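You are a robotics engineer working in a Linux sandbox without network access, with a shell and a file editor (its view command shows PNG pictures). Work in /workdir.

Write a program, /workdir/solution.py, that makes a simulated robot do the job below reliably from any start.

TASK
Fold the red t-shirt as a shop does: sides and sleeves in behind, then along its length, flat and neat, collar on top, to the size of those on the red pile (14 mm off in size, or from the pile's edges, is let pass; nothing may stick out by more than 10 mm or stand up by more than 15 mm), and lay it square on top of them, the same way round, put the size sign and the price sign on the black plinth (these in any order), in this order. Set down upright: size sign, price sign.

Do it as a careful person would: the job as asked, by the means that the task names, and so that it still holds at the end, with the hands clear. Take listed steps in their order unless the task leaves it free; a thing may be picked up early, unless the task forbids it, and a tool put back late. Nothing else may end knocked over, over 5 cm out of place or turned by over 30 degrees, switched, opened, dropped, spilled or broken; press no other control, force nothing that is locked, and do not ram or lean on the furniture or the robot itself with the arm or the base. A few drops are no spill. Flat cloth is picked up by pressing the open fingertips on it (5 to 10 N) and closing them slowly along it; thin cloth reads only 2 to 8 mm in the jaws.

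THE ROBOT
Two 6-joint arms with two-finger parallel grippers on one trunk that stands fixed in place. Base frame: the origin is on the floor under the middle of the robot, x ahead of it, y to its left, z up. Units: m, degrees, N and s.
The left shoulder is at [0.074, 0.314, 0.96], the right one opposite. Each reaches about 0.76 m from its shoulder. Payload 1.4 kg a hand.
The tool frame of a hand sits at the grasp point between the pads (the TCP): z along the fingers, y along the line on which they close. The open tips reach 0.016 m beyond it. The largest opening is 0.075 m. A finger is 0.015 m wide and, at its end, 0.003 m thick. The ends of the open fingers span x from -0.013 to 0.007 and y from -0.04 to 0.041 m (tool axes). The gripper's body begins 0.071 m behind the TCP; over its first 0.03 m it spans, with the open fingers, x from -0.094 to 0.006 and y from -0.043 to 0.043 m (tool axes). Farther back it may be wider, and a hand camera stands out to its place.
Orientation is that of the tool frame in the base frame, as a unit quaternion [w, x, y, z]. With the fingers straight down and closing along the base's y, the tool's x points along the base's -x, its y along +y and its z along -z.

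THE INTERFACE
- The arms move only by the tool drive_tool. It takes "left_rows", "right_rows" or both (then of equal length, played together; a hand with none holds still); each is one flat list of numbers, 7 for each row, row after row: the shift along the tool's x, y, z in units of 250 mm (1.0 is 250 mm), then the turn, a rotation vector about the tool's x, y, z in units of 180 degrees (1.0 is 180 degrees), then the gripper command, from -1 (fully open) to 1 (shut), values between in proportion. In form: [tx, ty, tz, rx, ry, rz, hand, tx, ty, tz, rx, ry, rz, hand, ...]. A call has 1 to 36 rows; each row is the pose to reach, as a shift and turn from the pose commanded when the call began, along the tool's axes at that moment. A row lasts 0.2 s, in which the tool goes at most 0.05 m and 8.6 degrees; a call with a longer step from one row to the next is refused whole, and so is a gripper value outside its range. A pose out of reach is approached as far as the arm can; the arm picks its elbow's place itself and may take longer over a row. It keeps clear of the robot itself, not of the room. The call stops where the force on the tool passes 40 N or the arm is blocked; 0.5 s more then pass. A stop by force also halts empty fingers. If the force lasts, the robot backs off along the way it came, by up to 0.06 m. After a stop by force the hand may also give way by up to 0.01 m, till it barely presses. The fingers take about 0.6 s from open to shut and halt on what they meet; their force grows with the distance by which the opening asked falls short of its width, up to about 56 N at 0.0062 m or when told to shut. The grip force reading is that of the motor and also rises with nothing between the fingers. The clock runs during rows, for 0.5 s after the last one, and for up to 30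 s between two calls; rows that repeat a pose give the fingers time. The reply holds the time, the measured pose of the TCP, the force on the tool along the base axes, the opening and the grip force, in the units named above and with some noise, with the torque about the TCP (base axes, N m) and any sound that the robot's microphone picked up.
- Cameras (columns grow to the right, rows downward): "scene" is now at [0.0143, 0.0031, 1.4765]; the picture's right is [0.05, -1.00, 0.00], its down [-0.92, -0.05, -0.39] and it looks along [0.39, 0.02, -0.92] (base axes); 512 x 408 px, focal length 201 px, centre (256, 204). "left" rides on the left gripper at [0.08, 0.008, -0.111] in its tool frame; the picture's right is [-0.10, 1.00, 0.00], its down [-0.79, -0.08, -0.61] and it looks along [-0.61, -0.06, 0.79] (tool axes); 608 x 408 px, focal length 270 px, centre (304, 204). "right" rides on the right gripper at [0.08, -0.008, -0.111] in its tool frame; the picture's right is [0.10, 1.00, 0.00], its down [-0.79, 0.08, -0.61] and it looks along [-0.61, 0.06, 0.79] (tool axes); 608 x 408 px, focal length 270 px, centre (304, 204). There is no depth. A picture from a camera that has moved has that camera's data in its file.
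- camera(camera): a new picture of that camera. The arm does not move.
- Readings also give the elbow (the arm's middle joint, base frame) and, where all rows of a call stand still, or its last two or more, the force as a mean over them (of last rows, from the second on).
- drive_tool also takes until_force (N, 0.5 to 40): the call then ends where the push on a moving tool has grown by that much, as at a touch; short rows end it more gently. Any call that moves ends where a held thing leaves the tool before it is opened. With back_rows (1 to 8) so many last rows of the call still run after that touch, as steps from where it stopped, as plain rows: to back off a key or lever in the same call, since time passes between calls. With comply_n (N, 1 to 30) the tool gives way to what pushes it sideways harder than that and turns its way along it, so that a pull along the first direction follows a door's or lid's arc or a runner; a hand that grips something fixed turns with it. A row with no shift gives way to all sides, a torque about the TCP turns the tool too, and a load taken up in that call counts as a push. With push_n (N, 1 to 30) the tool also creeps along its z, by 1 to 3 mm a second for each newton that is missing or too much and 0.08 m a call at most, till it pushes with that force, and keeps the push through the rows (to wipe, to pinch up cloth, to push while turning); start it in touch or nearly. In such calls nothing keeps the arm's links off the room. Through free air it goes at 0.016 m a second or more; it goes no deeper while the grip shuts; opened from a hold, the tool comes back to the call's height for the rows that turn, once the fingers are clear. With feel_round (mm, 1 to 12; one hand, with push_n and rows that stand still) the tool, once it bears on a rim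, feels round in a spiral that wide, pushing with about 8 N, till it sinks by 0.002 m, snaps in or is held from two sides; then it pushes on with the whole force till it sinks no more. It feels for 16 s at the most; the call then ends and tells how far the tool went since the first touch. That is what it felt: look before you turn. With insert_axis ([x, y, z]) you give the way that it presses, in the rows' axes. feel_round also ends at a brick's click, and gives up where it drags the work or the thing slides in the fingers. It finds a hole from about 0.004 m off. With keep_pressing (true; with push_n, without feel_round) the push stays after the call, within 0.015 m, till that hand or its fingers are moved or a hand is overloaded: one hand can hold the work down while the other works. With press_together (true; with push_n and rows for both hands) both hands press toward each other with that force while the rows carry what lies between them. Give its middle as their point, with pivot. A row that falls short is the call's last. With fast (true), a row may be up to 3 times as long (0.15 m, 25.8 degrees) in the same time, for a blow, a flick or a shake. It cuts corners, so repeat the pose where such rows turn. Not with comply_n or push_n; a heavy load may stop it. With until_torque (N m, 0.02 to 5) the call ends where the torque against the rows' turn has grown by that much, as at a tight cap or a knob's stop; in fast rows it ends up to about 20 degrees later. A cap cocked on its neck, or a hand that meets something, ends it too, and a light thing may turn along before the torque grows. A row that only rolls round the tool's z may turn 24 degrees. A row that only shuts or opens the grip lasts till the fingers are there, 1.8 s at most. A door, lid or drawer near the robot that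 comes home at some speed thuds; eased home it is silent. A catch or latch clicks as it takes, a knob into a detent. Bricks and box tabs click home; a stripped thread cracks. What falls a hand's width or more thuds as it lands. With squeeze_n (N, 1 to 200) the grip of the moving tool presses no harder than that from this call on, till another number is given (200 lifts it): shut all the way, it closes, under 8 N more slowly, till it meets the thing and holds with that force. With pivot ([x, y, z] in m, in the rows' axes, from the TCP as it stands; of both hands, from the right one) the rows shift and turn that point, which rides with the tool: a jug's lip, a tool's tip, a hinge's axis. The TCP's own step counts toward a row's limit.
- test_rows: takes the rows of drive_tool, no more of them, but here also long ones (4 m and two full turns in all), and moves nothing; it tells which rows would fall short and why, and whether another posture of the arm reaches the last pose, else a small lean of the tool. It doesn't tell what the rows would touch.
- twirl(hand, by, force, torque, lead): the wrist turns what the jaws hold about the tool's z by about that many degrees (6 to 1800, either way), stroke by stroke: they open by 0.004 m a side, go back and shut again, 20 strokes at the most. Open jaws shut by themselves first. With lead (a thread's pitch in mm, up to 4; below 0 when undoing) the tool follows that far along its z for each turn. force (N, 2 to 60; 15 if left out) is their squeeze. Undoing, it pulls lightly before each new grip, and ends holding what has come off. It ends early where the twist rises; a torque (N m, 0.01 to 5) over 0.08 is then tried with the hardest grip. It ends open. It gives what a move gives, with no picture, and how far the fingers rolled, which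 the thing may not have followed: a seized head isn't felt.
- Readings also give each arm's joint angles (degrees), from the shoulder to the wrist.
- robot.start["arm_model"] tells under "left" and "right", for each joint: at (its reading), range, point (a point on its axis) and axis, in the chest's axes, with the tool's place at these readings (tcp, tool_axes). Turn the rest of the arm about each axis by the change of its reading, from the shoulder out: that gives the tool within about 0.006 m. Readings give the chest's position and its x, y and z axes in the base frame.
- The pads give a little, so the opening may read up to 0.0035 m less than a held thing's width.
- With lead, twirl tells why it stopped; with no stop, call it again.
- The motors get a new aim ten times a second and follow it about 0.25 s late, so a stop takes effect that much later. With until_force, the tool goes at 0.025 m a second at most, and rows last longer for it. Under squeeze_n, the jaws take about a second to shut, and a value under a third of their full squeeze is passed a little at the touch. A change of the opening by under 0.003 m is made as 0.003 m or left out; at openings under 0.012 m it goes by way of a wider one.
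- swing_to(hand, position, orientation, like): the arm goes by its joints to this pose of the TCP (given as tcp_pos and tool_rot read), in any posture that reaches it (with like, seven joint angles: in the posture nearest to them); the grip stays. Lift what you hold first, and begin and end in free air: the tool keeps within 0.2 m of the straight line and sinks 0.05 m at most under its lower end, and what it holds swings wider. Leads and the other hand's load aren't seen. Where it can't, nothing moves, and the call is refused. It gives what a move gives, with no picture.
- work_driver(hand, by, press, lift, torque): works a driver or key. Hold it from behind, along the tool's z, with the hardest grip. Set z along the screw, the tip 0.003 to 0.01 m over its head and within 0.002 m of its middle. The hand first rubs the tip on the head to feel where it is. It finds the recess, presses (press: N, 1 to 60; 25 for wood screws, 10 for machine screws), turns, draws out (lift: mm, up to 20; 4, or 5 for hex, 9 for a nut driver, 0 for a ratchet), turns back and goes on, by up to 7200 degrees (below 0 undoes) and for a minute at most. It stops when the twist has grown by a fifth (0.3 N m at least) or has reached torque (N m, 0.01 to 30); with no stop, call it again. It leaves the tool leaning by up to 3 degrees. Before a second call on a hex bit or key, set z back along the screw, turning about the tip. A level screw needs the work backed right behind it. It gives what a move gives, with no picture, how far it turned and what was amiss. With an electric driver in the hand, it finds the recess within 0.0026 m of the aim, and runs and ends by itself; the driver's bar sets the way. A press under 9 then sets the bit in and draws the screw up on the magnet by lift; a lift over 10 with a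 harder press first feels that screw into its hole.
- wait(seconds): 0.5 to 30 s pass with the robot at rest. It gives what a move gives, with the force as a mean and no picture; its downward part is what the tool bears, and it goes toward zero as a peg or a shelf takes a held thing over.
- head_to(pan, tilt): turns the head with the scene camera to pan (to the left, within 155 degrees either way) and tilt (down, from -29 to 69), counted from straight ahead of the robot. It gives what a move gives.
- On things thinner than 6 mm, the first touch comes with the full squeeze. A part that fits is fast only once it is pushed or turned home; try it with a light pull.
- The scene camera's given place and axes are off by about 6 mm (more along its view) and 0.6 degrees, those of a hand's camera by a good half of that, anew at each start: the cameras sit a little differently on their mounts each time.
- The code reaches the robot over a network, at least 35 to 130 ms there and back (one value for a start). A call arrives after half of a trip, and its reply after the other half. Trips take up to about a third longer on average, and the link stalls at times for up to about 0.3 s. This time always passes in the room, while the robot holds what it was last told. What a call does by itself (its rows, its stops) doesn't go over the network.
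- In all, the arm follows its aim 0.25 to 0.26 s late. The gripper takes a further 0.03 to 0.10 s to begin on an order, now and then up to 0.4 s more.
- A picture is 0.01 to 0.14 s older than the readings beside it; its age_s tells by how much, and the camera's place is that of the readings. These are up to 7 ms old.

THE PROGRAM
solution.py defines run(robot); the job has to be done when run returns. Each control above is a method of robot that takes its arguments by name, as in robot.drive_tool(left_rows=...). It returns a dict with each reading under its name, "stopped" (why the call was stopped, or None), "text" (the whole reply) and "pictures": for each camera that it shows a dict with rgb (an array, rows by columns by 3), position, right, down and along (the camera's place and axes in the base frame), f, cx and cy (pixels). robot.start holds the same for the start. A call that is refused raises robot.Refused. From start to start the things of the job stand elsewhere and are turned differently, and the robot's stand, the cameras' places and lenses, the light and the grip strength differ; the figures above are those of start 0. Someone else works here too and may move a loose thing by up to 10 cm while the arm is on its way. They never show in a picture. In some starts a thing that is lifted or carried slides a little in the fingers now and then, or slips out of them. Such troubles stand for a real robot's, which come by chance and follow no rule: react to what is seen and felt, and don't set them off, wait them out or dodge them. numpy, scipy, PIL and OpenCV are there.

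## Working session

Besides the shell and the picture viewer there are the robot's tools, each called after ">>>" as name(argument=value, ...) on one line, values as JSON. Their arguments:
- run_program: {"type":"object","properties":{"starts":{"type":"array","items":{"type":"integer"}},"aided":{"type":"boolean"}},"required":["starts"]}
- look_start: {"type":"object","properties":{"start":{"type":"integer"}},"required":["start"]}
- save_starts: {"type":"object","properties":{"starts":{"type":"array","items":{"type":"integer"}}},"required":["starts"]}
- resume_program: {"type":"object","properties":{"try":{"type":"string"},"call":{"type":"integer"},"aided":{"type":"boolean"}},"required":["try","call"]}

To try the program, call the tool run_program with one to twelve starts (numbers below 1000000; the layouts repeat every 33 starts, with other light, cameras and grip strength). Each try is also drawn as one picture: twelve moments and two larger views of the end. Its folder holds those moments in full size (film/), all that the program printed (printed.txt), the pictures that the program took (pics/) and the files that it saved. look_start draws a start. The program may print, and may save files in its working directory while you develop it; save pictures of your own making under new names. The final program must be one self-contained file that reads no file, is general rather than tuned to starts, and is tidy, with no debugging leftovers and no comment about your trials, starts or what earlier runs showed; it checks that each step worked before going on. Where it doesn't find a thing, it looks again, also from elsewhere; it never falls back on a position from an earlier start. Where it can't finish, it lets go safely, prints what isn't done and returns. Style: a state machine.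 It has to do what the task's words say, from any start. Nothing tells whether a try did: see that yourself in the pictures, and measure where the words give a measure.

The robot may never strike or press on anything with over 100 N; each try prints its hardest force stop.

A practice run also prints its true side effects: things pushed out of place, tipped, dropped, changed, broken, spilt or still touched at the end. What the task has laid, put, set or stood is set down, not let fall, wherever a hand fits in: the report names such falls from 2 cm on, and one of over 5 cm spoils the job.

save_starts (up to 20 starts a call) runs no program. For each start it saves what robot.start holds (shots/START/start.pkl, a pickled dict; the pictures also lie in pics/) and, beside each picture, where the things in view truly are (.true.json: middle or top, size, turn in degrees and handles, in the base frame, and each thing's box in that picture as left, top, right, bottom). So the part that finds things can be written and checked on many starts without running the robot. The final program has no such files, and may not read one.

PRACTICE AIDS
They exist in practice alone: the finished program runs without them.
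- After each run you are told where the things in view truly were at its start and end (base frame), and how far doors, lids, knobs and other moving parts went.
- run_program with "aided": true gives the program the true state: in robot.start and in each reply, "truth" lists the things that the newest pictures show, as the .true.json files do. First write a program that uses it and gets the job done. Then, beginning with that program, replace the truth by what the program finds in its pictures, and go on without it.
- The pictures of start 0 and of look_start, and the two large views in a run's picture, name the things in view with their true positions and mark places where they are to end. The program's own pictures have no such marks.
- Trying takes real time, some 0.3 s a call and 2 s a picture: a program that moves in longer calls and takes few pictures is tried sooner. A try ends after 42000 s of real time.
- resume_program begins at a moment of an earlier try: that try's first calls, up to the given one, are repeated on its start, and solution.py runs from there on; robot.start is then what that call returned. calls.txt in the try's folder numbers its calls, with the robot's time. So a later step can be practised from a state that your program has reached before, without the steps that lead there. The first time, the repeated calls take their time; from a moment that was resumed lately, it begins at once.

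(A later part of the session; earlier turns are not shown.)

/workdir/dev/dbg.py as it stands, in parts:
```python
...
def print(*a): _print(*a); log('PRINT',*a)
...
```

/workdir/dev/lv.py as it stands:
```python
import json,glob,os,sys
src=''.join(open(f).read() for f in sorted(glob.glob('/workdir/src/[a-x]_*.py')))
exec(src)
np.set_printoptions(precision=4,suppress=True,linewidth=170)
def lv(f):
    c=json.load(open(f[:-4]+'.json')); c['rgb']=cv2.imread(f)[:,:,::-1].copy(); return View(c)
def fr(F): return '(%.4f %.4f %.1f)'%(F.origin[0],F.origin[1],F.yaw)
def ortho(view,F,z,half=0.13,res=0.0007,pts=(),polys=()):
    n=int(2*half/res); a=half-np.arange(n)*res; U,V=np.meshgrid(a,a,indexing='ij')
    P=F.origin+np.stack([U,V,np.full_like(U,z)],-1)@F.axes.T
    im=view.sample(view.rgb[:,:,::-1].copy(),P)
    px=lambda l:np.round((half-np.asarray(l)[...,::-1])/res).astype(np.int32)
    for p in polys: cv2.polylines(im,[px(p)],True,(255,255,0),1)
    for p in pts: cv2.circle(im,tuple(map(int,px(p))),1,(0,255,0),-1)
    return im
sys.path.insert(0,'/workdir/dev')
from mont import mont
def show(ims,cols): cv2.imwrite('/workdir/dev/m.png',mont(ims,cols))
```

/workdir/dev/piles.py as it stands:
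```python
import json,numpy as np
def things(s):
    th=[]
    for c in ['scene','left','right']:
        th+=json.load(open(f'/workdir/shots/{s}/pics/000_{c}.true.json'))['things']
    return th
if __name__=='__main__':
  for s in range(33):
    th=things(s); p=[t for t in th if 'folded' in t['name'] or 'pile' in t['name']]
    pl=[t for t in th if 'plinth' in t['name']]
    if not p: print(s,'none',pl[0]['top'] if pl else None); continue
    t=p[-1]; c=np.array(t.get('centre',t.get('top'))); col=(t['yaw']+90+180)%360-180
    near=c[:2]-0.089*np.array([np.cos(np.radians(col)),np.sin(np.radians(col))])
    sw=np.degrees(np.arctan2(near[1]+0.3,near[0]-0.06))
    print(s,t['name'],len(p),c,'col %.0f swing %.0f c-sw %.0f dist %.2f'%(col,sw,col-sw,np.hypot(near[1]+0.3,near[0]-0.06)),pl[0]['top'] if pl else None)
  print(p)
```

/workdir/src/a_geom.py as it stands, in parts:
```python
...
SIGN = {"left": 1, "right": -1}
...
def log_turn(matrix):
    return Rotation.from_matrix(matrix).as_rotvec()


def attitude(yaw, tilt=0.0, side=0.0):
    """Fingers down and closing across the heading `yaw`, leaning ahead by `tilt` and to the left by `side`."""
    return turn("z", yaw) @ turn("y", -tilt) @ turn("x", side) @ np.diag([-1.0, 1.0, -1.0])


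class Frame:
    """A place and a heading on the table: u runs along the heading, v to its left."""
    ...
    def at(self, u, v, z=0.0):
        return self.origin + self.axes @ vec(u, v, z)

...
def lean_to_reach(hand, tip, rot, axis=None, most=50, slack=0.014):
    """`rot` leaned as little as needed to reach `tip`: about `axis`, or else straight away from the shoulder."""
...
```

View /workdir/dev/m.png

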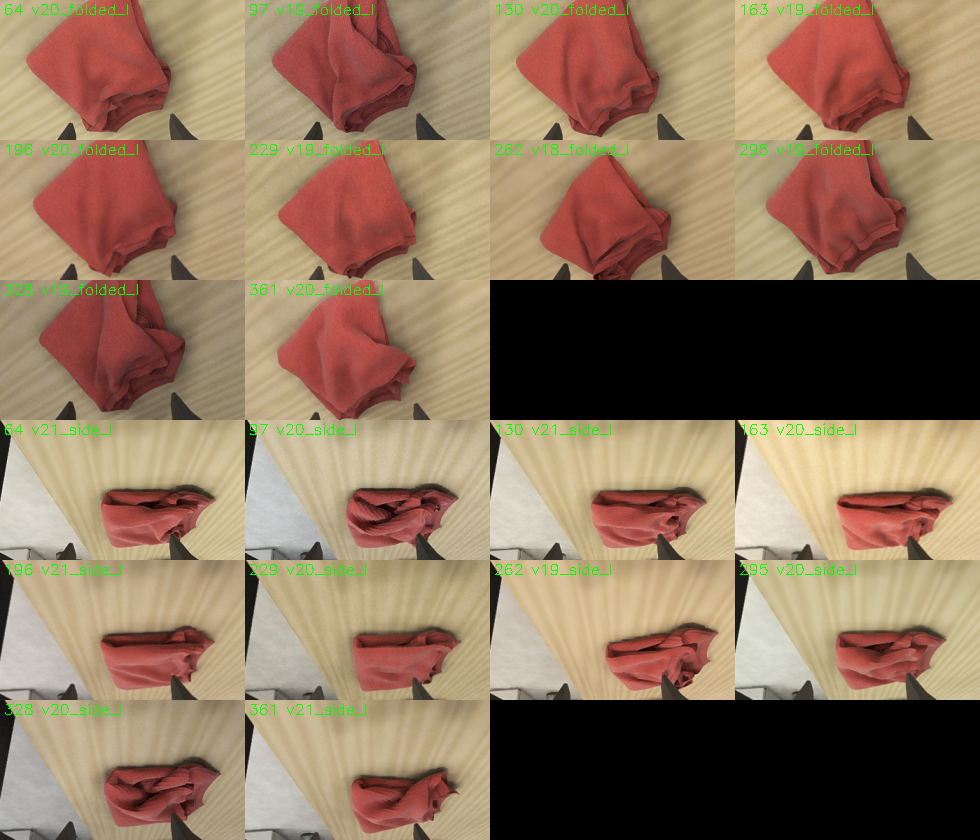

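```bash
cd /workdir && cat > /tmp/r2.py <<'EOF'
import sys; sys.path.insert(0,'/workdir/dev')
from lay import *
def lean(hand,F,u,z,radial):
    tip=F.at(u,SIGN[hand]*0.06,z); rot=attitude(F.yaw-90*SIGN[hand],33)
    r=lean_to_reach(hand,tip,rot,None if radial else F.axes[:,1],most=70,slack=0.016)
    return np.degrees(np.linalg.norm(log_turn(r@rot.T)))
for radial in (0,1):
  print('radial',radial)
  for x in (0.42,0.47,0.53,0.59):
    for yaw in (-30,-15,0,15,30):
        out=''
        for y in np.arange(-0.3,0.01,0.05):
            try: out+=' | %2.0f %2.0f %2.0f'%(lean('left',Frame((x,y),yaw),0.09,0.225,radial),lean('right',Frame((x,y),yaw),0.09,0.225,radial),lean('left',Frame((x,y),yaw),-0.08,0.06,radial))
            except Failed: out+=' |    --   '
        print(x,'%3d'%yaw,out)
EOF
python3 /tmp/r2.py
```

```text
radial 0
0.42 -30  | 67  0 12 | 54  0  3 | 45  0  0 | 38  0  0 | 32  0  0 | 27  0  0 | 23  0  0
0.42 -15  | 60  4  6 | 47  0  0 | 37  0  0 | 30  0  0 | 23  0  0 | 18  0  0 | 14  0  0
0.42   0  | 58 13  3 | 42  8  0 | 30  6  0 | 22  2  0 | 14  1  0 |  8  2  0 |  4  4  0
0.42  15  |    --    | 40 66  0 | 24 14  0 | 12 11  0 |  2 10  0 |  0 11  0 |  0 14  0
0.42  30  |    --    |    --    |    --    |  0 63  0 |  0 18  0 |  0 20  0 |  0 23  0
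0.47 -30  |    --    | 66  0 11 | 55  0  4 | 47  0  0 | 41  0  0 | 36  0  0 | 32  0  0
0.47 -15  |    --    | 57  5  4 | 46  2  0 | 39  1  0 | 33  0  0 | 28  2  0 | 24  4  0
0.47   0  |    --    | 53 14  0 | 40 12  0 | 32 11  0 | 25 11  0 | 19 12  0 | 15 15  0
0.47  15  |    --    | 52 61  0 | 36 20  0 | 25 19  0 | 16 20  0 |  9 22  0 |  4 24  0
0.47  30  |    --    |    --    |    --    | 16 64  0 |  2 29  0 |  0 30  0 |  0 32  0
0.53 -30  |    --    |    --    |    --    | 60  4  9 | 54  4  4 | 48  5  0 | 45  8  0
0.53 -15  |    --    |    --    | 60 15  7 | 51 14  0 | 44 14  0 | 39 16  0 | 35 19  0
0.53   0  |    --    | 70 26 13 | 55 24  0 | 44 23  0 | 37 24  0 | 32 25  0 | 27 27  0
0.53  15  |    --    |    --    | 52 33  0 | 39 32  0 | 30 32  0 | 24 33  0 | 19 35  0
0.53  30  |    --    |    --    |    --    | 37 64  0 | 24 42  0 | 15 43  0 |  8 45  0
0.59 -30  |    --    |    --    |    --    |    --    |    --    | 64 22 13 | 60 26 10
0.59 -15  |    --    |    --    |    --    | 68 27 12 | 59 27  6 | 53 30  2 | 49 33  0
0.59   0  |    --    |    --    |    --    | 60 36  6 | 51 36  0 | 45 38  0 | 40 40  0
0.59  15  |    --    |    --    |    --    | 56 45  1 | 45 45  0 | 38 46  0 | 33 49  0
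0.59  30  |    --    |    --    |    --    | 57 64  4 | 43 56  0 | 33 57  0 | 26 60  0
radial 1
0.42 -30  | 66  0 11 | 52  0  2 | 43  0  0 | 37  0  0 | 32  0  0 | 27  0  0 | 23  0  0
0.42 -15  | 50  5  4 | 40  1  0 | 32  0  0 | 27  0  0 | 22  0  0 | 17  0  0 | 14  0  0
0.42   0  | 37 12  2 | 28  8  0 | 22  6  0 | 16  2  0 | 11  1  0 |  7  2  0 |  4  4  0
0.42  15  |    --    | 19 67  0 | 12 14  0 |  7 11  0 |  2 10  0 |  0 12  0 |  0 14  0
0.42  30  |    --    |    --    |    --    |  0 61  0 |  0 18  0 |  0 20  0 |  0 23  0
0.47 -30  |    --    | 66  0 10 | 54  0  3 | 46  0  0 | 41  0  0 | 36  0  0 | 32  0  0
0.47 -15  | 65  9 12 | 50  6  3 | 42  3  0 | 36  1  0 | 30  0  0 | 26  2  0 | 24  4  0
0.47   0  | 48 17  8 | 38 14  0 | 30 12  0 | 25 11  0 | 20 10  0 | 17 12  0 | 14 14  0
0.47  15  |    --    | 27 60  0 | 20 20  0 | 15 19  0 | 10 20  0 |  6 22  0 |  3 23  0
0.47  30  |    --    |    --    |    --    |  6 68  0 |  2 28  0 |  0 30  0 |  0 32  0
0.53 -30  |    --    |    --    |    --    | 61  3  9 | 53  2  4 | 49  3  0 | 45  6  0
0.53 -15  |    --    |    --    | 56 15  6 | 49 13  0 | 43 13  0 | 38 14  0 | 35 15  0
0.53   0  |    --    | 53 26  8 | 43 24  1 | 37 23  0 | 32 23  0 | 28 24  0 | 26 26  0
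0.53  15  |    --    | 39 49  7 | 32 33  0 | 26 32  0 | 21 32  0 | 18 34  0 | 15 35  0
0.53  30  |    --    |    --    |    --    |    --    | 12 40  0 |  8 42  0 |  6 45  0
0.59 -30  |    --    |    --    |    --    |    --    |    --    | 64 16 13 | 58 17 10
0.59 -15  |    --    |    --    |    --    | 67 25 12 | 58 25  7 | 53 26  2 | 49 27  0
0.59   0  |    --    |    --    | 62 36 11 | 52 35  4 | 46 35  0 | 41 36  0 | 38 38  0
0.59  15  |    --    | 57 46 17 | 45 44  8 | 39 45  1 | 34 45  0 | 30 46  0 | 27 49  0
0.59  30  |    --    |    --    |    --    |    --    | 23 53  0 | 19 55  0 | 17 58  0
```

```bash
cd /workdir; ls; wc -l src/* dev/*.py | tail -50; cat src/a_geom.py
```

```text
__pycache__
dev
old
pics
runs
shots
solution.py
src
start0
    30 dev/e12.py
    68 dev/e13.py
    10 dev/e14.py
    10 dev/e15.py
    10 dev/e16.py
    15 dev/e17.py
    25 dev/e18.py
    14 dev/e19.py
    38 dev/e2.py
    15 dev/e20.py
    13 dev/e21.py
    14 dev/e22.py
     5 dev/e23.py
    22 dev/e3.py
    47 dev/e4.py
    69 dev/e5.py
    75 dev/e6.py
    58 dev/e7.py
   106 dev/e8.py
    60 dev/e9.py
    59 dev/fake.py
    13 dev/h11.py
    20 dev/h12.py
    28 dev/h14.py
    37 dev/h15.py
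    44 dev/h16.py
    34 dev/h17.py
   126 dev/h18.py
    53 dev/h19.py
    50 dev/h20.py
    53 dev/h21.py
    26 dev/h22.py
    12 dev/h9.py
    39 dev/handerr.py
    18 dev/kin.py
     8 dev/l2.py
    21 dev/lay.py
   131 dev/lib0.py
    14 dev/list.py
    18 dev/lv.py
    16 dev/mont.py
    27 dev/ortho.py
    16 dev/piles.py
    25 dev/t1.py
    14 dev/t2.py
    17 dev/t3.py
    21 dev/tips.py
    25 dev/tmpl.py
    16 dev/v.py
  3507 total
"""Folds the red t-shirt, lays it on the red pile and stands the two signs on the black plinth."""

import copy
import itertools

import cv2
import numpy as np
from scipy import ndimage, optimize, spatial
from scipy.spatial.transform import Rotation

# ---------------------------------------------------------------- geometry

HANDS = ("left", "right")
SIGN = {"left": 1, "right": -1}
UP = np.array([0.0, 0.0, 1.0])
TABLE = 0.74  # height of the table top in the calibrated frame
TIP = np.array([0.003, 0.0, 0.016])  # middle of the fingertips, tool frame
FULL_OPEN = 0.075
UPPER_ARM, FOREARM, WRIST, HAND, FINGER_OFFSET = 0.264, 0.2522, 0.074, 0.1663, 0.044
ELBOW_OFFSET = 13.76


class Failed(Exception):
    """A step did not work."""


def vec(*values):
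    return np.array(values, float)


def unit(v):
    return v / np.linalg.norm(v)


def wrap(angle, period=360):
    return (angle + period / 2) % period - period / 2


def bearing(v):
    return np.degrees(np.arctan2(v[1], v[0]))


def turn(axis, degrees):
    return Rotation.from_euler(axis, degrees, degrees=True).as_matrix()


def exp_turn(rotvec):
    return Rotation.from_rotvec(rotvec).as_matrix()


def log_turn(matrix):
    return Rotation.from_matrix(matrix).as_rotvec()


def attitude(yaw, tilt=0.0, side=0.0):
    """Fingers down and closing across the heading `yaw`, leaning ahead by `tilt` and to the left by `side`."""
    return turn("z", yaw) @ turn("y", -tilt) @ turn("x", side) @ np.diag([-1.0, 1.0, -1.0])


class Frame:
    """A place and a heading on the table: u runs along the heading, v to its left."""

    def __init__(self, origin, yaw):
        self.origin = vec(origin[0], origin[1], TABLE)
        self.yaw = yaw
        self.axes = turn("z", yaw)

    def at(self, u, v, z=0.0):
        return self.origin + self.axes @ vec(u, v, z)

    def local(self, points):
        return (np.asarray(points)[..., :2] - self.origin[:2]) @ self.axes[:2, :2]

    def world(self, points):
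        return np.asarray(points) @ self.axes[:2, :2].T + self.origin[:2]

    def moved(self, u, v, yaw=0.0):
        return Frame(self.at(u, v), self.yaw + yaw)

    def towards(self, other, share):
        return Frame(self.origin + (other.origin - self.origin) * share, self.yaw + (other.yaw - self.yaw) * share)

    def distance(self, other):
        return np.linalg.norm(other.origin - self.origin)

    def way_to(self, other):
        """The frames from this one to the other, in small steps."""
        count = int(max(self.distance(other) / 0.02, abs(other.yaw - self.yaw) / 6)) + 2
        return [self.towards(other, share) for share in np.linspace(0, 1, count)]


def arm_base(hand):
    return vec(0.06, 0.3 * SIGN[hand], 0.9602)


class Posture:
    """The arm's elbow-up posture for a pose of the TCP."""

    def __init__(self, hand, pos, rot):
        self.pos, self.rot, self.base = pos, rot, arm_base(hand)
        fingers = rot[:, 2]
        self.cuff = pos - HAND * fingers - FINGER_OFFSET * rot[:, 0]
        swing = bearing(self.cuff - self.base)
        out, self.across, _ = turn("z", swing).T
        pitch = np.arctan2(fingers[2], fingers @ out)
        link = out * np.cos(pitch) + UP * np.sin(pitch)
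        self.wrist = self.cuff - WRIST * link
        self.shoulder = self.base + 0.02 * out
        ahead, above = (self.wrist - self.shoulder) @ out, self.wrist[2] - self.shoulder[2]
        span = np.hypot(ahead, above)
        bend = np.arccos(np.clip((span**2 - UPPER_ARM**2 - FOREARM**2) / (2 * UPPER_ARM * FOREARM), -1, 1))
        rise = np.arctan2(above, ahead) + np.arctan2(FOREARM * np.sin(bend), UPPER_ARM + FOREARM * np.cos(bend))
        self.elbow = self.shoulder + UPPER_ARM * (out * np.cos(rise) + UP * np.sin(rise))
        self.pivot = np.cross(self.across, link)
        roll = np.arctan2(rot[:, 0] @ np.cross(fingers, self.pivot), rot[:, 0] @ self.pivot)
        sway = np.arcsin(np.clip(fingers @ self.across, -1, 1))
        lean, fold = 90 - np.degrees(rise), np.degrees(bend) + ELBOW_OFFSET
        self.joints = vec(swing, lean, fold, 90 - lean - fold - np.degrees(pitch), np.degrees(sway), np.degrees(roll))
        self.slack = UPPER_ARM + FOREARM - span

    def reachable(self, slack=0.012):
        return self.slack >= slack and bool(np.all(np.abs(self.joints) <= (140, 112, 168, 84, 75, 113)))

    def error_model(self):
        """How the true pose (shift, turn) follows from joint offsets, sag under gravity and a shift of the base."""
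        axes = np.array([UP, self.across, self.across, self.across, -self.pivot, self.rot[:, 2]])
        points = np.array([self.base, self.shoulder, self.elbow, self.wrist, self.cuff, self.cuff])
        jacobian = np.vstack([np.cross(axes, self.pos - points).T, axes.T])
        centres = [(self.shoulder + self.elbow) / 2, (self.elbow + self.wrist) / 2, (self.wrist + self.cuff) / 2,
                   self.cuff + 0.06 * self.rot[:, 2]]
        masses = (1.3, 1.0, 0.45, 1.1)
        load = [sum(m * axes[j] @ np.cross(c - points[j], -9.8 * UP) for c, m in zip(centres[j - 1:], masses[j - 1:]))
                for j in range(1, 5)]
        return np.hstack([jacobian, jacobian[:, 1:5] * load / (10, 5, 1, 0.3), np.eye(6)[:, :3]])


def forward(hand, joints):
    """The pose of the TCP for the joint angles of a Posture."""
    swing, lean, fold, pitch, sway, roll = joints
    rot = turn("z", swing)
    pos = arm_base(hand) + 0.02 * rot[:, 0]
    for angle, length in ((lean, UPPER_ARM), (fold - ELBOW_OFFSET, FOREARM), (pitch + ELBOW_OFFSET, WRIST)):
        rot = rot @ turn("y", angle)
        pos = pos + length * rot[:, 2]
    rot = rot @ turn("x", -sway) @ turn("z", roll)
    return pos + rot @ vec(FINGER_OFFSET, 0, HAND), rot


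def reachable(hand, tip, rot, slack=0.012):
    return Posture(hand, tip - rot @ TIP, rot).reachable(slack)


def lean_to_reach(hand, tip, rot, axis=None, most=50, slack=0.014):
    """`rot` leaned as little as needed to reach `tip`: about `axis`, or else straight away from the shoulder."""
    away = np.cross(unit((tip - arm_base(hand)) * (1, 1, 0)), UP)
    axis = away if axis is None else axis * np.sign(axis @ away)
    for angle in np.radians(np.arange(0, most + 0.1, 0.5)):
        leaned = exp_turn(axis * angle) @ rot
        if reachable(hand, tip, leaned, slack):
            return leaned
    raise Failed(f"the {hand} hand can't reach {np.round(tip, 2)}")


def least_tilt(hand, tip, yaw, slack=0.016):
    for tilt in range(48):
        if reachable(hand, tip, attitude(yaw, tilt), slack):
            return tilt
    raise Failed(f"the {hand} hand can't reach {np.round(tip, 2)}")


def mirrored(half, other_half=None):
    """A closed outline from its left half, which is given in millimetres."""
    return np.vstack([half, np.multiply(half if other_half is None else other_half, (1, -1))[::-1]]) / 1000


def hull(points):
    return points[spatial.ConvexHull(points).vertices[::-1]]


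def inside(points, polygon):
    """How deep the points lie within a convex polygon whose corners run clockwise."""
    sides = np.roll(polygon, -1, 0) - polygon
    normals = sides[:, ::-1] * (1, -1) / np.linalg.norm(sides, axis=1, keepdims=True)
    return (points[..., :2] @ normals.T - (polygon * normals).sum(1)).min(-1)


def gap(one, other):
    """The room between two convex polygons, below zero where they overlap."""
    return -inside(np.zeros(2), hull((one[:, None] - other).reshape(-1, 2)))


def polygon_offsets(points, polygon):
    """Each point's signed offset from the nearest side of a polygon, that side's normal, and the distance."""
    sides = np.roll(polygon, -1, 0) - polygon
    rel = points[:, None] - polygon
    rel = rel - np.clip((rel * sides).sum(-1) / (sides**2).sum(-1), 0, 1)[..., None] * sides
    nearest = np.linalg.norm(rel, axis=-1).argmin(1)
    rel = rel[np.arange(len(points)), nearest]
    normals = (sides[:, ::-1] * (-1, 1) / np.linalg.norm(sides, axis=1, keepdims=True))[nearest]
    return (rel * normals).sum(1), normals, np.linalg.norm(rel, axis=1)
```

```bash
cd /workdir; cat src/b_view.py src/b_view2.py
```

```text
# ---------------------------------------------------------------- pictures

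class View:
    """A picture and the pose of its camera."""

    def __init__(self, picture):
        self.rgb = np.ascontiguousarray(picture["rgb"])
        self.origin = np.array(picture["position"], float)
        axes = np.column_stack([picture["right"], picture["down"], picture["along"]])
        self.axes = Rotation.from_matrix(axes).as_matrix()
        self.focal = picture["f"]
        self.centre = vec(picture["cx"], picture["cy"]) - 0.5

    def corrected(self, mount, error=np.zeros(6), about=np.zeros(3)):
        """The view with its carrier moved by `error` about a point, and the camera moved by `mount` on it."""
        view = copy.copy(self)
        twist = exp_turn(error[3:])
        axes = twist @ self.axes
        view.origin = about + error[:3] + twist @ (self.origin - about) + axes @ mount[:3]
        view.axes = axes @ exp_turn(mount[3:])
        return view

    def without(self, frame, polygon, top):
        """The view with a thing on the table blacked out."""
        view = copy.copy(self)
        view.rgb = self.rgb.copy()
        for height in np.linspace(0, top, 5):
            outline = np.round(self.project(np.array([frame.at(*p, height) for p in polygon]))).astype(np.int32)
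            cv2.fillPoly(view.rgb, [outline], 0)
            cv2.polylines(view.rgb, [outline], True, 0, 3)
        return view

    def project(self, points):
        local = (points - self.origin) @ self.axes
        return self.centre + self.focal * local[..., :2] / np.maximum(local[..., 2:], 1e-6)

    def rays(self, pixels):
        plane = (np.asarray(pixels, float) - self.centre) / self.focal
        return np.concatenate([plane, np.ones_like(plane[..., :1])], -1) @ self.axes.T

    def lift(self, pixels, height):
        """The points at `height` over the table that the pixels show."""
        rays = self.rays(pixels)
        return self.origin + rays * (TABLE + height - self.origin[2]) / np.minimum(rays[..., 2:], -1e-3)

    def pixels(self):
        return np.moveaxis(np.indices(self.rgb.shape[:2])[::-1], 0, -1)

    def ground(self, height):
        return self.lift(self.pixels(), height)

    def sample(self, image, points):
        pixels = self.project(points).astype(np.float32)
        return cv2.remap(image, pixels[..., 0], pixels[..., 1], cv2.INTER_LINEAR)

    def redness(self):
        rgb = self.rgb.astype(np.float32)
        return (rgb[..., 0] - rgb[..., 1]) / (rgb[..., 0] + rgb[..., 1] + 10)

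    def red_mask(self):
        """Red cloth; the yellow sign is told from it by its lack of blue."""
        rgb = cv2.GaussianBlur(self.rgb, (0, 0), 0.7).astype(np.float32)
        red, green, blue = np.moveaxis(rgb, -1, 0)
        return ((red - green) / (red + green + 10) > 0.25) & (green - blue < red - green)

    def cloth_edges(self):
        """The border between red cloth and the bare table, to a fraction of a pixel."""
        redness, mask = self.redness(), self.red_mask()
        contours = cv2.findContours(mask.astype(np.uint8), cv2.RETR_EXTERNAL, cv2.CHAIN_APPROX_NONE)[0]
        pixels = np.vstack([np.zeros((0, 2), int)] + [c[:, 0] for c in contours if len(c) > 60])
        smooth = cv2.GaussianBlur(redness, (0, 0), 1.2)
        inward = np.column_stack([cv2.Sobel(smooth, cv2.CV_32F, *d)[pixels[:, 1], pixels[:, 0]]
                                  for d in ((1, 0), (0, 1))])
        inward /= np.linalg.norm(inward, axis=1, keepdims=True) + 1e-9
        line = (pixels[:, None] + np.arange(-5, 5.1, 0.25)[:, None] * inward[:, None]).T[::-1]
        profile = ndimage.map_coordinates(redness, line, order=1, cval=np.nan)
        bright = ndimage.map_coordinates(self.rgb[..., 0].astype(np.float32), line, order=1)
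        low, high = profile[:6].mean(0), profile[-6:].mean(0)
        shift = 5.125 - 0.25 * np.clip((profile - low) / (high - low + 1e-6), 0, 1).sum(0)
        good = (high - low > 0.2) & (np.abs(shift) < 2.5) & (bright[:6].mean(0) > 0.8 * bright[-6:].mean(0))
        return (pixels + shift[:, None] * inward)[good]


def table_grid(step, height, xs=(0.1, 0.9), ys=(-0.8, 0.8)):
    x, y = np.meshgrid(np.arange(*xs, step), np.arange(*ys, step), indexing="ij")
    return np.stack([x, y, np.full_like(x, TABLE + height)], -1)


# Outlines of the t-shirt. They begin at the hem, whose middle is the origin; u runs to the collar.
COLLAR = [(344.4, 54.5), (354.5, 45.7), (345.8, 29.5), (342, 16), (341, 1)]
OPEN_SIDE = [(0, 134.6), (205.6, 133.8), (191, 170), (265, 214), (275, 200), (296.3, 162), (318.3, 114.5)] + COLLAR
FOLDED_SIDE = [(0, 72), (100, 77), (180, 79), (270, 75), (315, 68)] + COLLAR
SHIRT, HALF_FOLDED, STRIP = mirrored(OPEN_SIDE), mirrored(FOLDED_SIDE, OPEN_SIDE), mirrored(FOLDED_SIDE)
HEM_CORNER, _, CUFF_LOW, CUFF_TOP, _, _, SHOULDER = SHIRT[:7]
CLOTH, FOLD_EDGE = 0.002, 0.005  # how high the outermost line of a flat edge and of a fold lies


def off_cuffs(local):
    return (np.abs(local[:, 1]) < 0.165) | (local[:, 0] > 0.264)


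def fit_outline(points, frame, polygon, keep=None, scales=(0.01, 0.005, 0.002, 0.002)):
    """Moves `frame` till its polygon lies on the points; also gives how many of them lie on it."""
    for scale in np.repeat(scales, 3):
        local = frame.local(points)
        offset, normal, distance = polygon_offsets(local, polygon)
        weight = (distance < 5 * scale) / (1 + (offset / scale) ** 2) * (keep(local) if keep else 1)
        rows = np.column_stack([normal, normal[:, 1] * local[:, 0] - normal[:, 0] * local[:, 1]])
        step = np.linalg.solve(rows.T @ (rows * weight[:, None]) + np.diag([0.1, 0.1, 0.001]),
                               rows.T @ (weight * offset))
        frame = frame.moved(step[0], step[1], np.degrees(step[2]))
    return frame, int((distance < 0.004).sum())


def match_outline(view, mask, polygon, height, yaws):
    """Where on the table the polygon covers the mask best, and how well."""
    step = 0.005
    middle = (polygon.min(0) + polygon.max(0)) / 2
    half = int(np.linalg.norm(polygon - middle, axis=1).max() / step) + 6
    grid = table_grid(step, height, xs=(0.0, 1.0))
    seen = view.sample(mask.astype(np.float32), grid)
    best = (0.0, None)
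    for yaw in yaws:
        inside = np.zeros((2 * half + 1,) * 2, np.uint8)
        corners = Frame((0, 0), yaw).world(polygon - middle) / step + half
        cv2.fillPoly(inside, [np.round(corners[:, ::-1]).astype(np.int32)], 1)
        kernel = 2.0 * inside - cv2.dilate(inside, np.ones((7, 7)))
        score = cv2.filter2D(seen, -1, kernel.astype(np.float32) / inside.sum(), borderType=cv2.BORDER_CONSTANT)
        if score.max() > best[0]:
            best = (score.max(), Frame(grid[np.unravel_index(score.argmax(), score.shape)], yaw).moved(*-middle))
    return best


def find_open_shirt(view):
    """The frame of the open shirt: origin in the middle of the hem, heading to the collar."""
    score, frame = match_outline(view, view.red_mask(), SHIRT, CLOTH, range(-45, 46, 3))
    if score < 0.75:
        raise Failed("no open red t-shirt in view")
    return fit_outline(view.lift(view.cloth_edges(), CLOTH), frame, SHIRT, off_cuffs)[0]


# Outlines, around their middles, of the pile and of the t-shirt when it is folded into a package.
WIDTH, LENGTH = 0.163, 0.178
PILE = mirrored([(-85, 55), (-76, 68), (-30, 76), (40, 77), (62, 74), (73, 57), (83, 41), (75, 22)])
PACKAGE = mirrored([(-89, 77), (-40, 81), (30, 79), (72, 73), (88, 48)])
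PILE_TOP, PACKAGE_TOP = 0.04, 0.024


def red_blobs(view):
    """Masks of the red things on the table that are about as large as a folded shirt."""
    labels, count = ndimage.label(ndimage.binary_fill_holes(view.red_mask()))
    seen = view.sample(labels.astype(np.float32), table_grid(0.005, 0.02))
    return [labels == k for k in range(1, count + 1) if 0.6 < (seen == k).sum() * 0.005**2 / (WIDTH * LENGTH) < 1.7]


def block_edges(view, frame, polygon, top):
    """The border of a rounded block; on the sides that face the camera it is the foot, on the others the top."""
    pixels = view.cloth_edges()
    local = frame.local(view.lift(pixels, top / 2))
    _, normals, distance = polygon_offsets(local, polygon)
    facing = ((frame.local(view.origin) - local) * normals).sum(1) > 0
    return view.lift(pixels, np.where(facing, 0.008, top - 0.008)[:, None])[distance < 0.03]


def find_block(view, polygon, top, near=None):
    """The frame of a folded shirt or a pile of them: the one nearest to `near`, and heading about as that does."""
    yaws = range(-48, 49, 3) if near is None else near.yaw + np.arange(-42, 43, 3)
    found = [match_outline(view, blob, polygon * 1.05, top / 2, yaws) for blob in red_blobs(view)]
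    found = [(score, frame) for score, frame in found if score > 0.75]
    if not found:
        raise Failed("no folded red t-shirt in view")
    frame = max(found, key=lambda f: f[0] if near is None else -np.linalg.norm(f[1].origin - near.origin))[1]
    for _ in range(2):
        frame = fit_outline(block_edges(view, frame, polygon, top), frame, polygon, scales=(0.008, 0.004))[0]
    return frame


SIGN_SIZE = vec(0.052, 0.026, 0.042)
SIGN_NAMES = ("size sign", "price sign")  # the white one and the yellow one
CORNERS = np.array([(-1, 1), (1, 1), (1, -1), (-1, -1)])
PLINTH, PLINTH_TOP = CORNERS * (0.035, 0.092), 0.015
MID_TABLE = CORNERS * (0.22, 0.5) + (0.55, 0)


def tints(view, table):
    """How blue, how warm and how light each pixel is, next to the wood of the table."""
    rgb = cv2.GaussianBlur(view.rgb.astype(np.float32), (0, 0), 0.6) + 4
    wood = (inside(view.ground(0), table) > 0) & ~view.red_mask()
    if wood.sum() < 2000:
        raise Failed("the table is not in view")
    wood &= rgb[..., 1] > 0.6 * np.percentile(rgb[wood, 1], 90)
    return [tint / np.median(tint[wood]) for tint in (rgb[..., 2] / rgb[..., 1], rgb[..., 0] / rgb[..., 1], rgb[..., 1])]


def find_table(view):
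    """The outline of the table top, a little inside its edges."""
    blue, warm, light = tints(view, MID_TABLE)
    wood = (np.abs(blue - 1) < 0.07) & (np.abs(warm - 1) < 0.05) & (light > 0.5)
    labels, count = ndimage.label(ndimage.binary_opening(wood, np.ones((5, 5))))
    if not count:
        raise Failed("the table is not in view")
    return hull(view.ground(0)[ndimage.binary_erosion(labels == np.bincount(labels[labels > 0]).argmax()), :2])


def find_plinth(view, table):
    dark = (tints(view, table)[2] < 0.45) & ~view.red_mask() & (inside(view.ground(0), table) > 0)
    score, frame = match_outline(view, dark, PLINTH, PLINTH_TOP / 2, range(-30, 31, 3))
    if score < 0.6:
        raise Failed("the black plinth is not in view")
    return frame


def find_sign(view, table, name, base=0.0):
    """The frame of a sign that stands upright `base` over the table: origin in its middle, heading along it."""
    blue, _, light = tints(view, table)
    white = name == SIGN_NAMES[0]
    if white:
        cloth = ndimage.binary_dilation(ndimage.binary_fill_holes(view.red_mask()))
        strength = np.clip((blue - 1.03) / 0.11, 0, 1) * np.clip((light - 0.45) / 0.2, 0, 1) * ~cloth
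    else:
        strength = np.clip((0.9 - blue) / 0.3, 0, 1)
    top = view.ground(base + SIGN_SIZE[2])
    labels, _ = ndimage.label(ndimage.binary_opening(strength > 0.6, np.ones((3, 3))) & (inside(top, table) > 0))

    def drawn(pose, pixels):
        frame = Frame(pose[:2], pose[2] * 1000)
        faces = [view.project(np.array([frame.at(*corner, base + z) for corner in CORNERS * SIGN_SIZE[:2] / 2]))
                 for z in (0, SIGN_SIZE[2])]
        whole, lid = (np.clip(0.5 + inside(pixels, hull(p)) / 2, 0, 1) for p in (np.vstack(faces), faces[1]))
        return 0.4 * whole + 0.6 * lid if white else whole

    best = (0.3, None)
    for label, box in enumerate(ndimage.find_objects(labels), 1):
        blob = top[labels == label, :2]
        if not 0.025 < np.ptp(blob, axis=0).max() < 0.12:
            continue
        margin = (box[0].stop - box[0].start + box[1].stop - box[1].start) // 5 + 2
        window = tuple(slice(max(s.start - margin, 0), s.stop + margin) for s in box)
        pixels, seen = view.pixels()[window], strength[window]
        for yaw in (0, 0.06, 0.12):
            fit = optimize.least_squares(lambda pose: (drawn(pose, pixels) - seen).ravel(), np.r_[blob.mean(0), yaw],
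                                         x_scale=0.01, max_nfev=20)
            misfit = 2 * fit.cost / (drawn(fit.x, pixels) ** 2).sum().clip(1)
            if misfit < best[0]:
                best = (misfit, Frame(fit.x[:2], wrap(fit.x[2] * 1000, 180)))
    if best[1] is None:
        raise Failed(f"the {name} is not in view, or not upright")
    return best[1]
```

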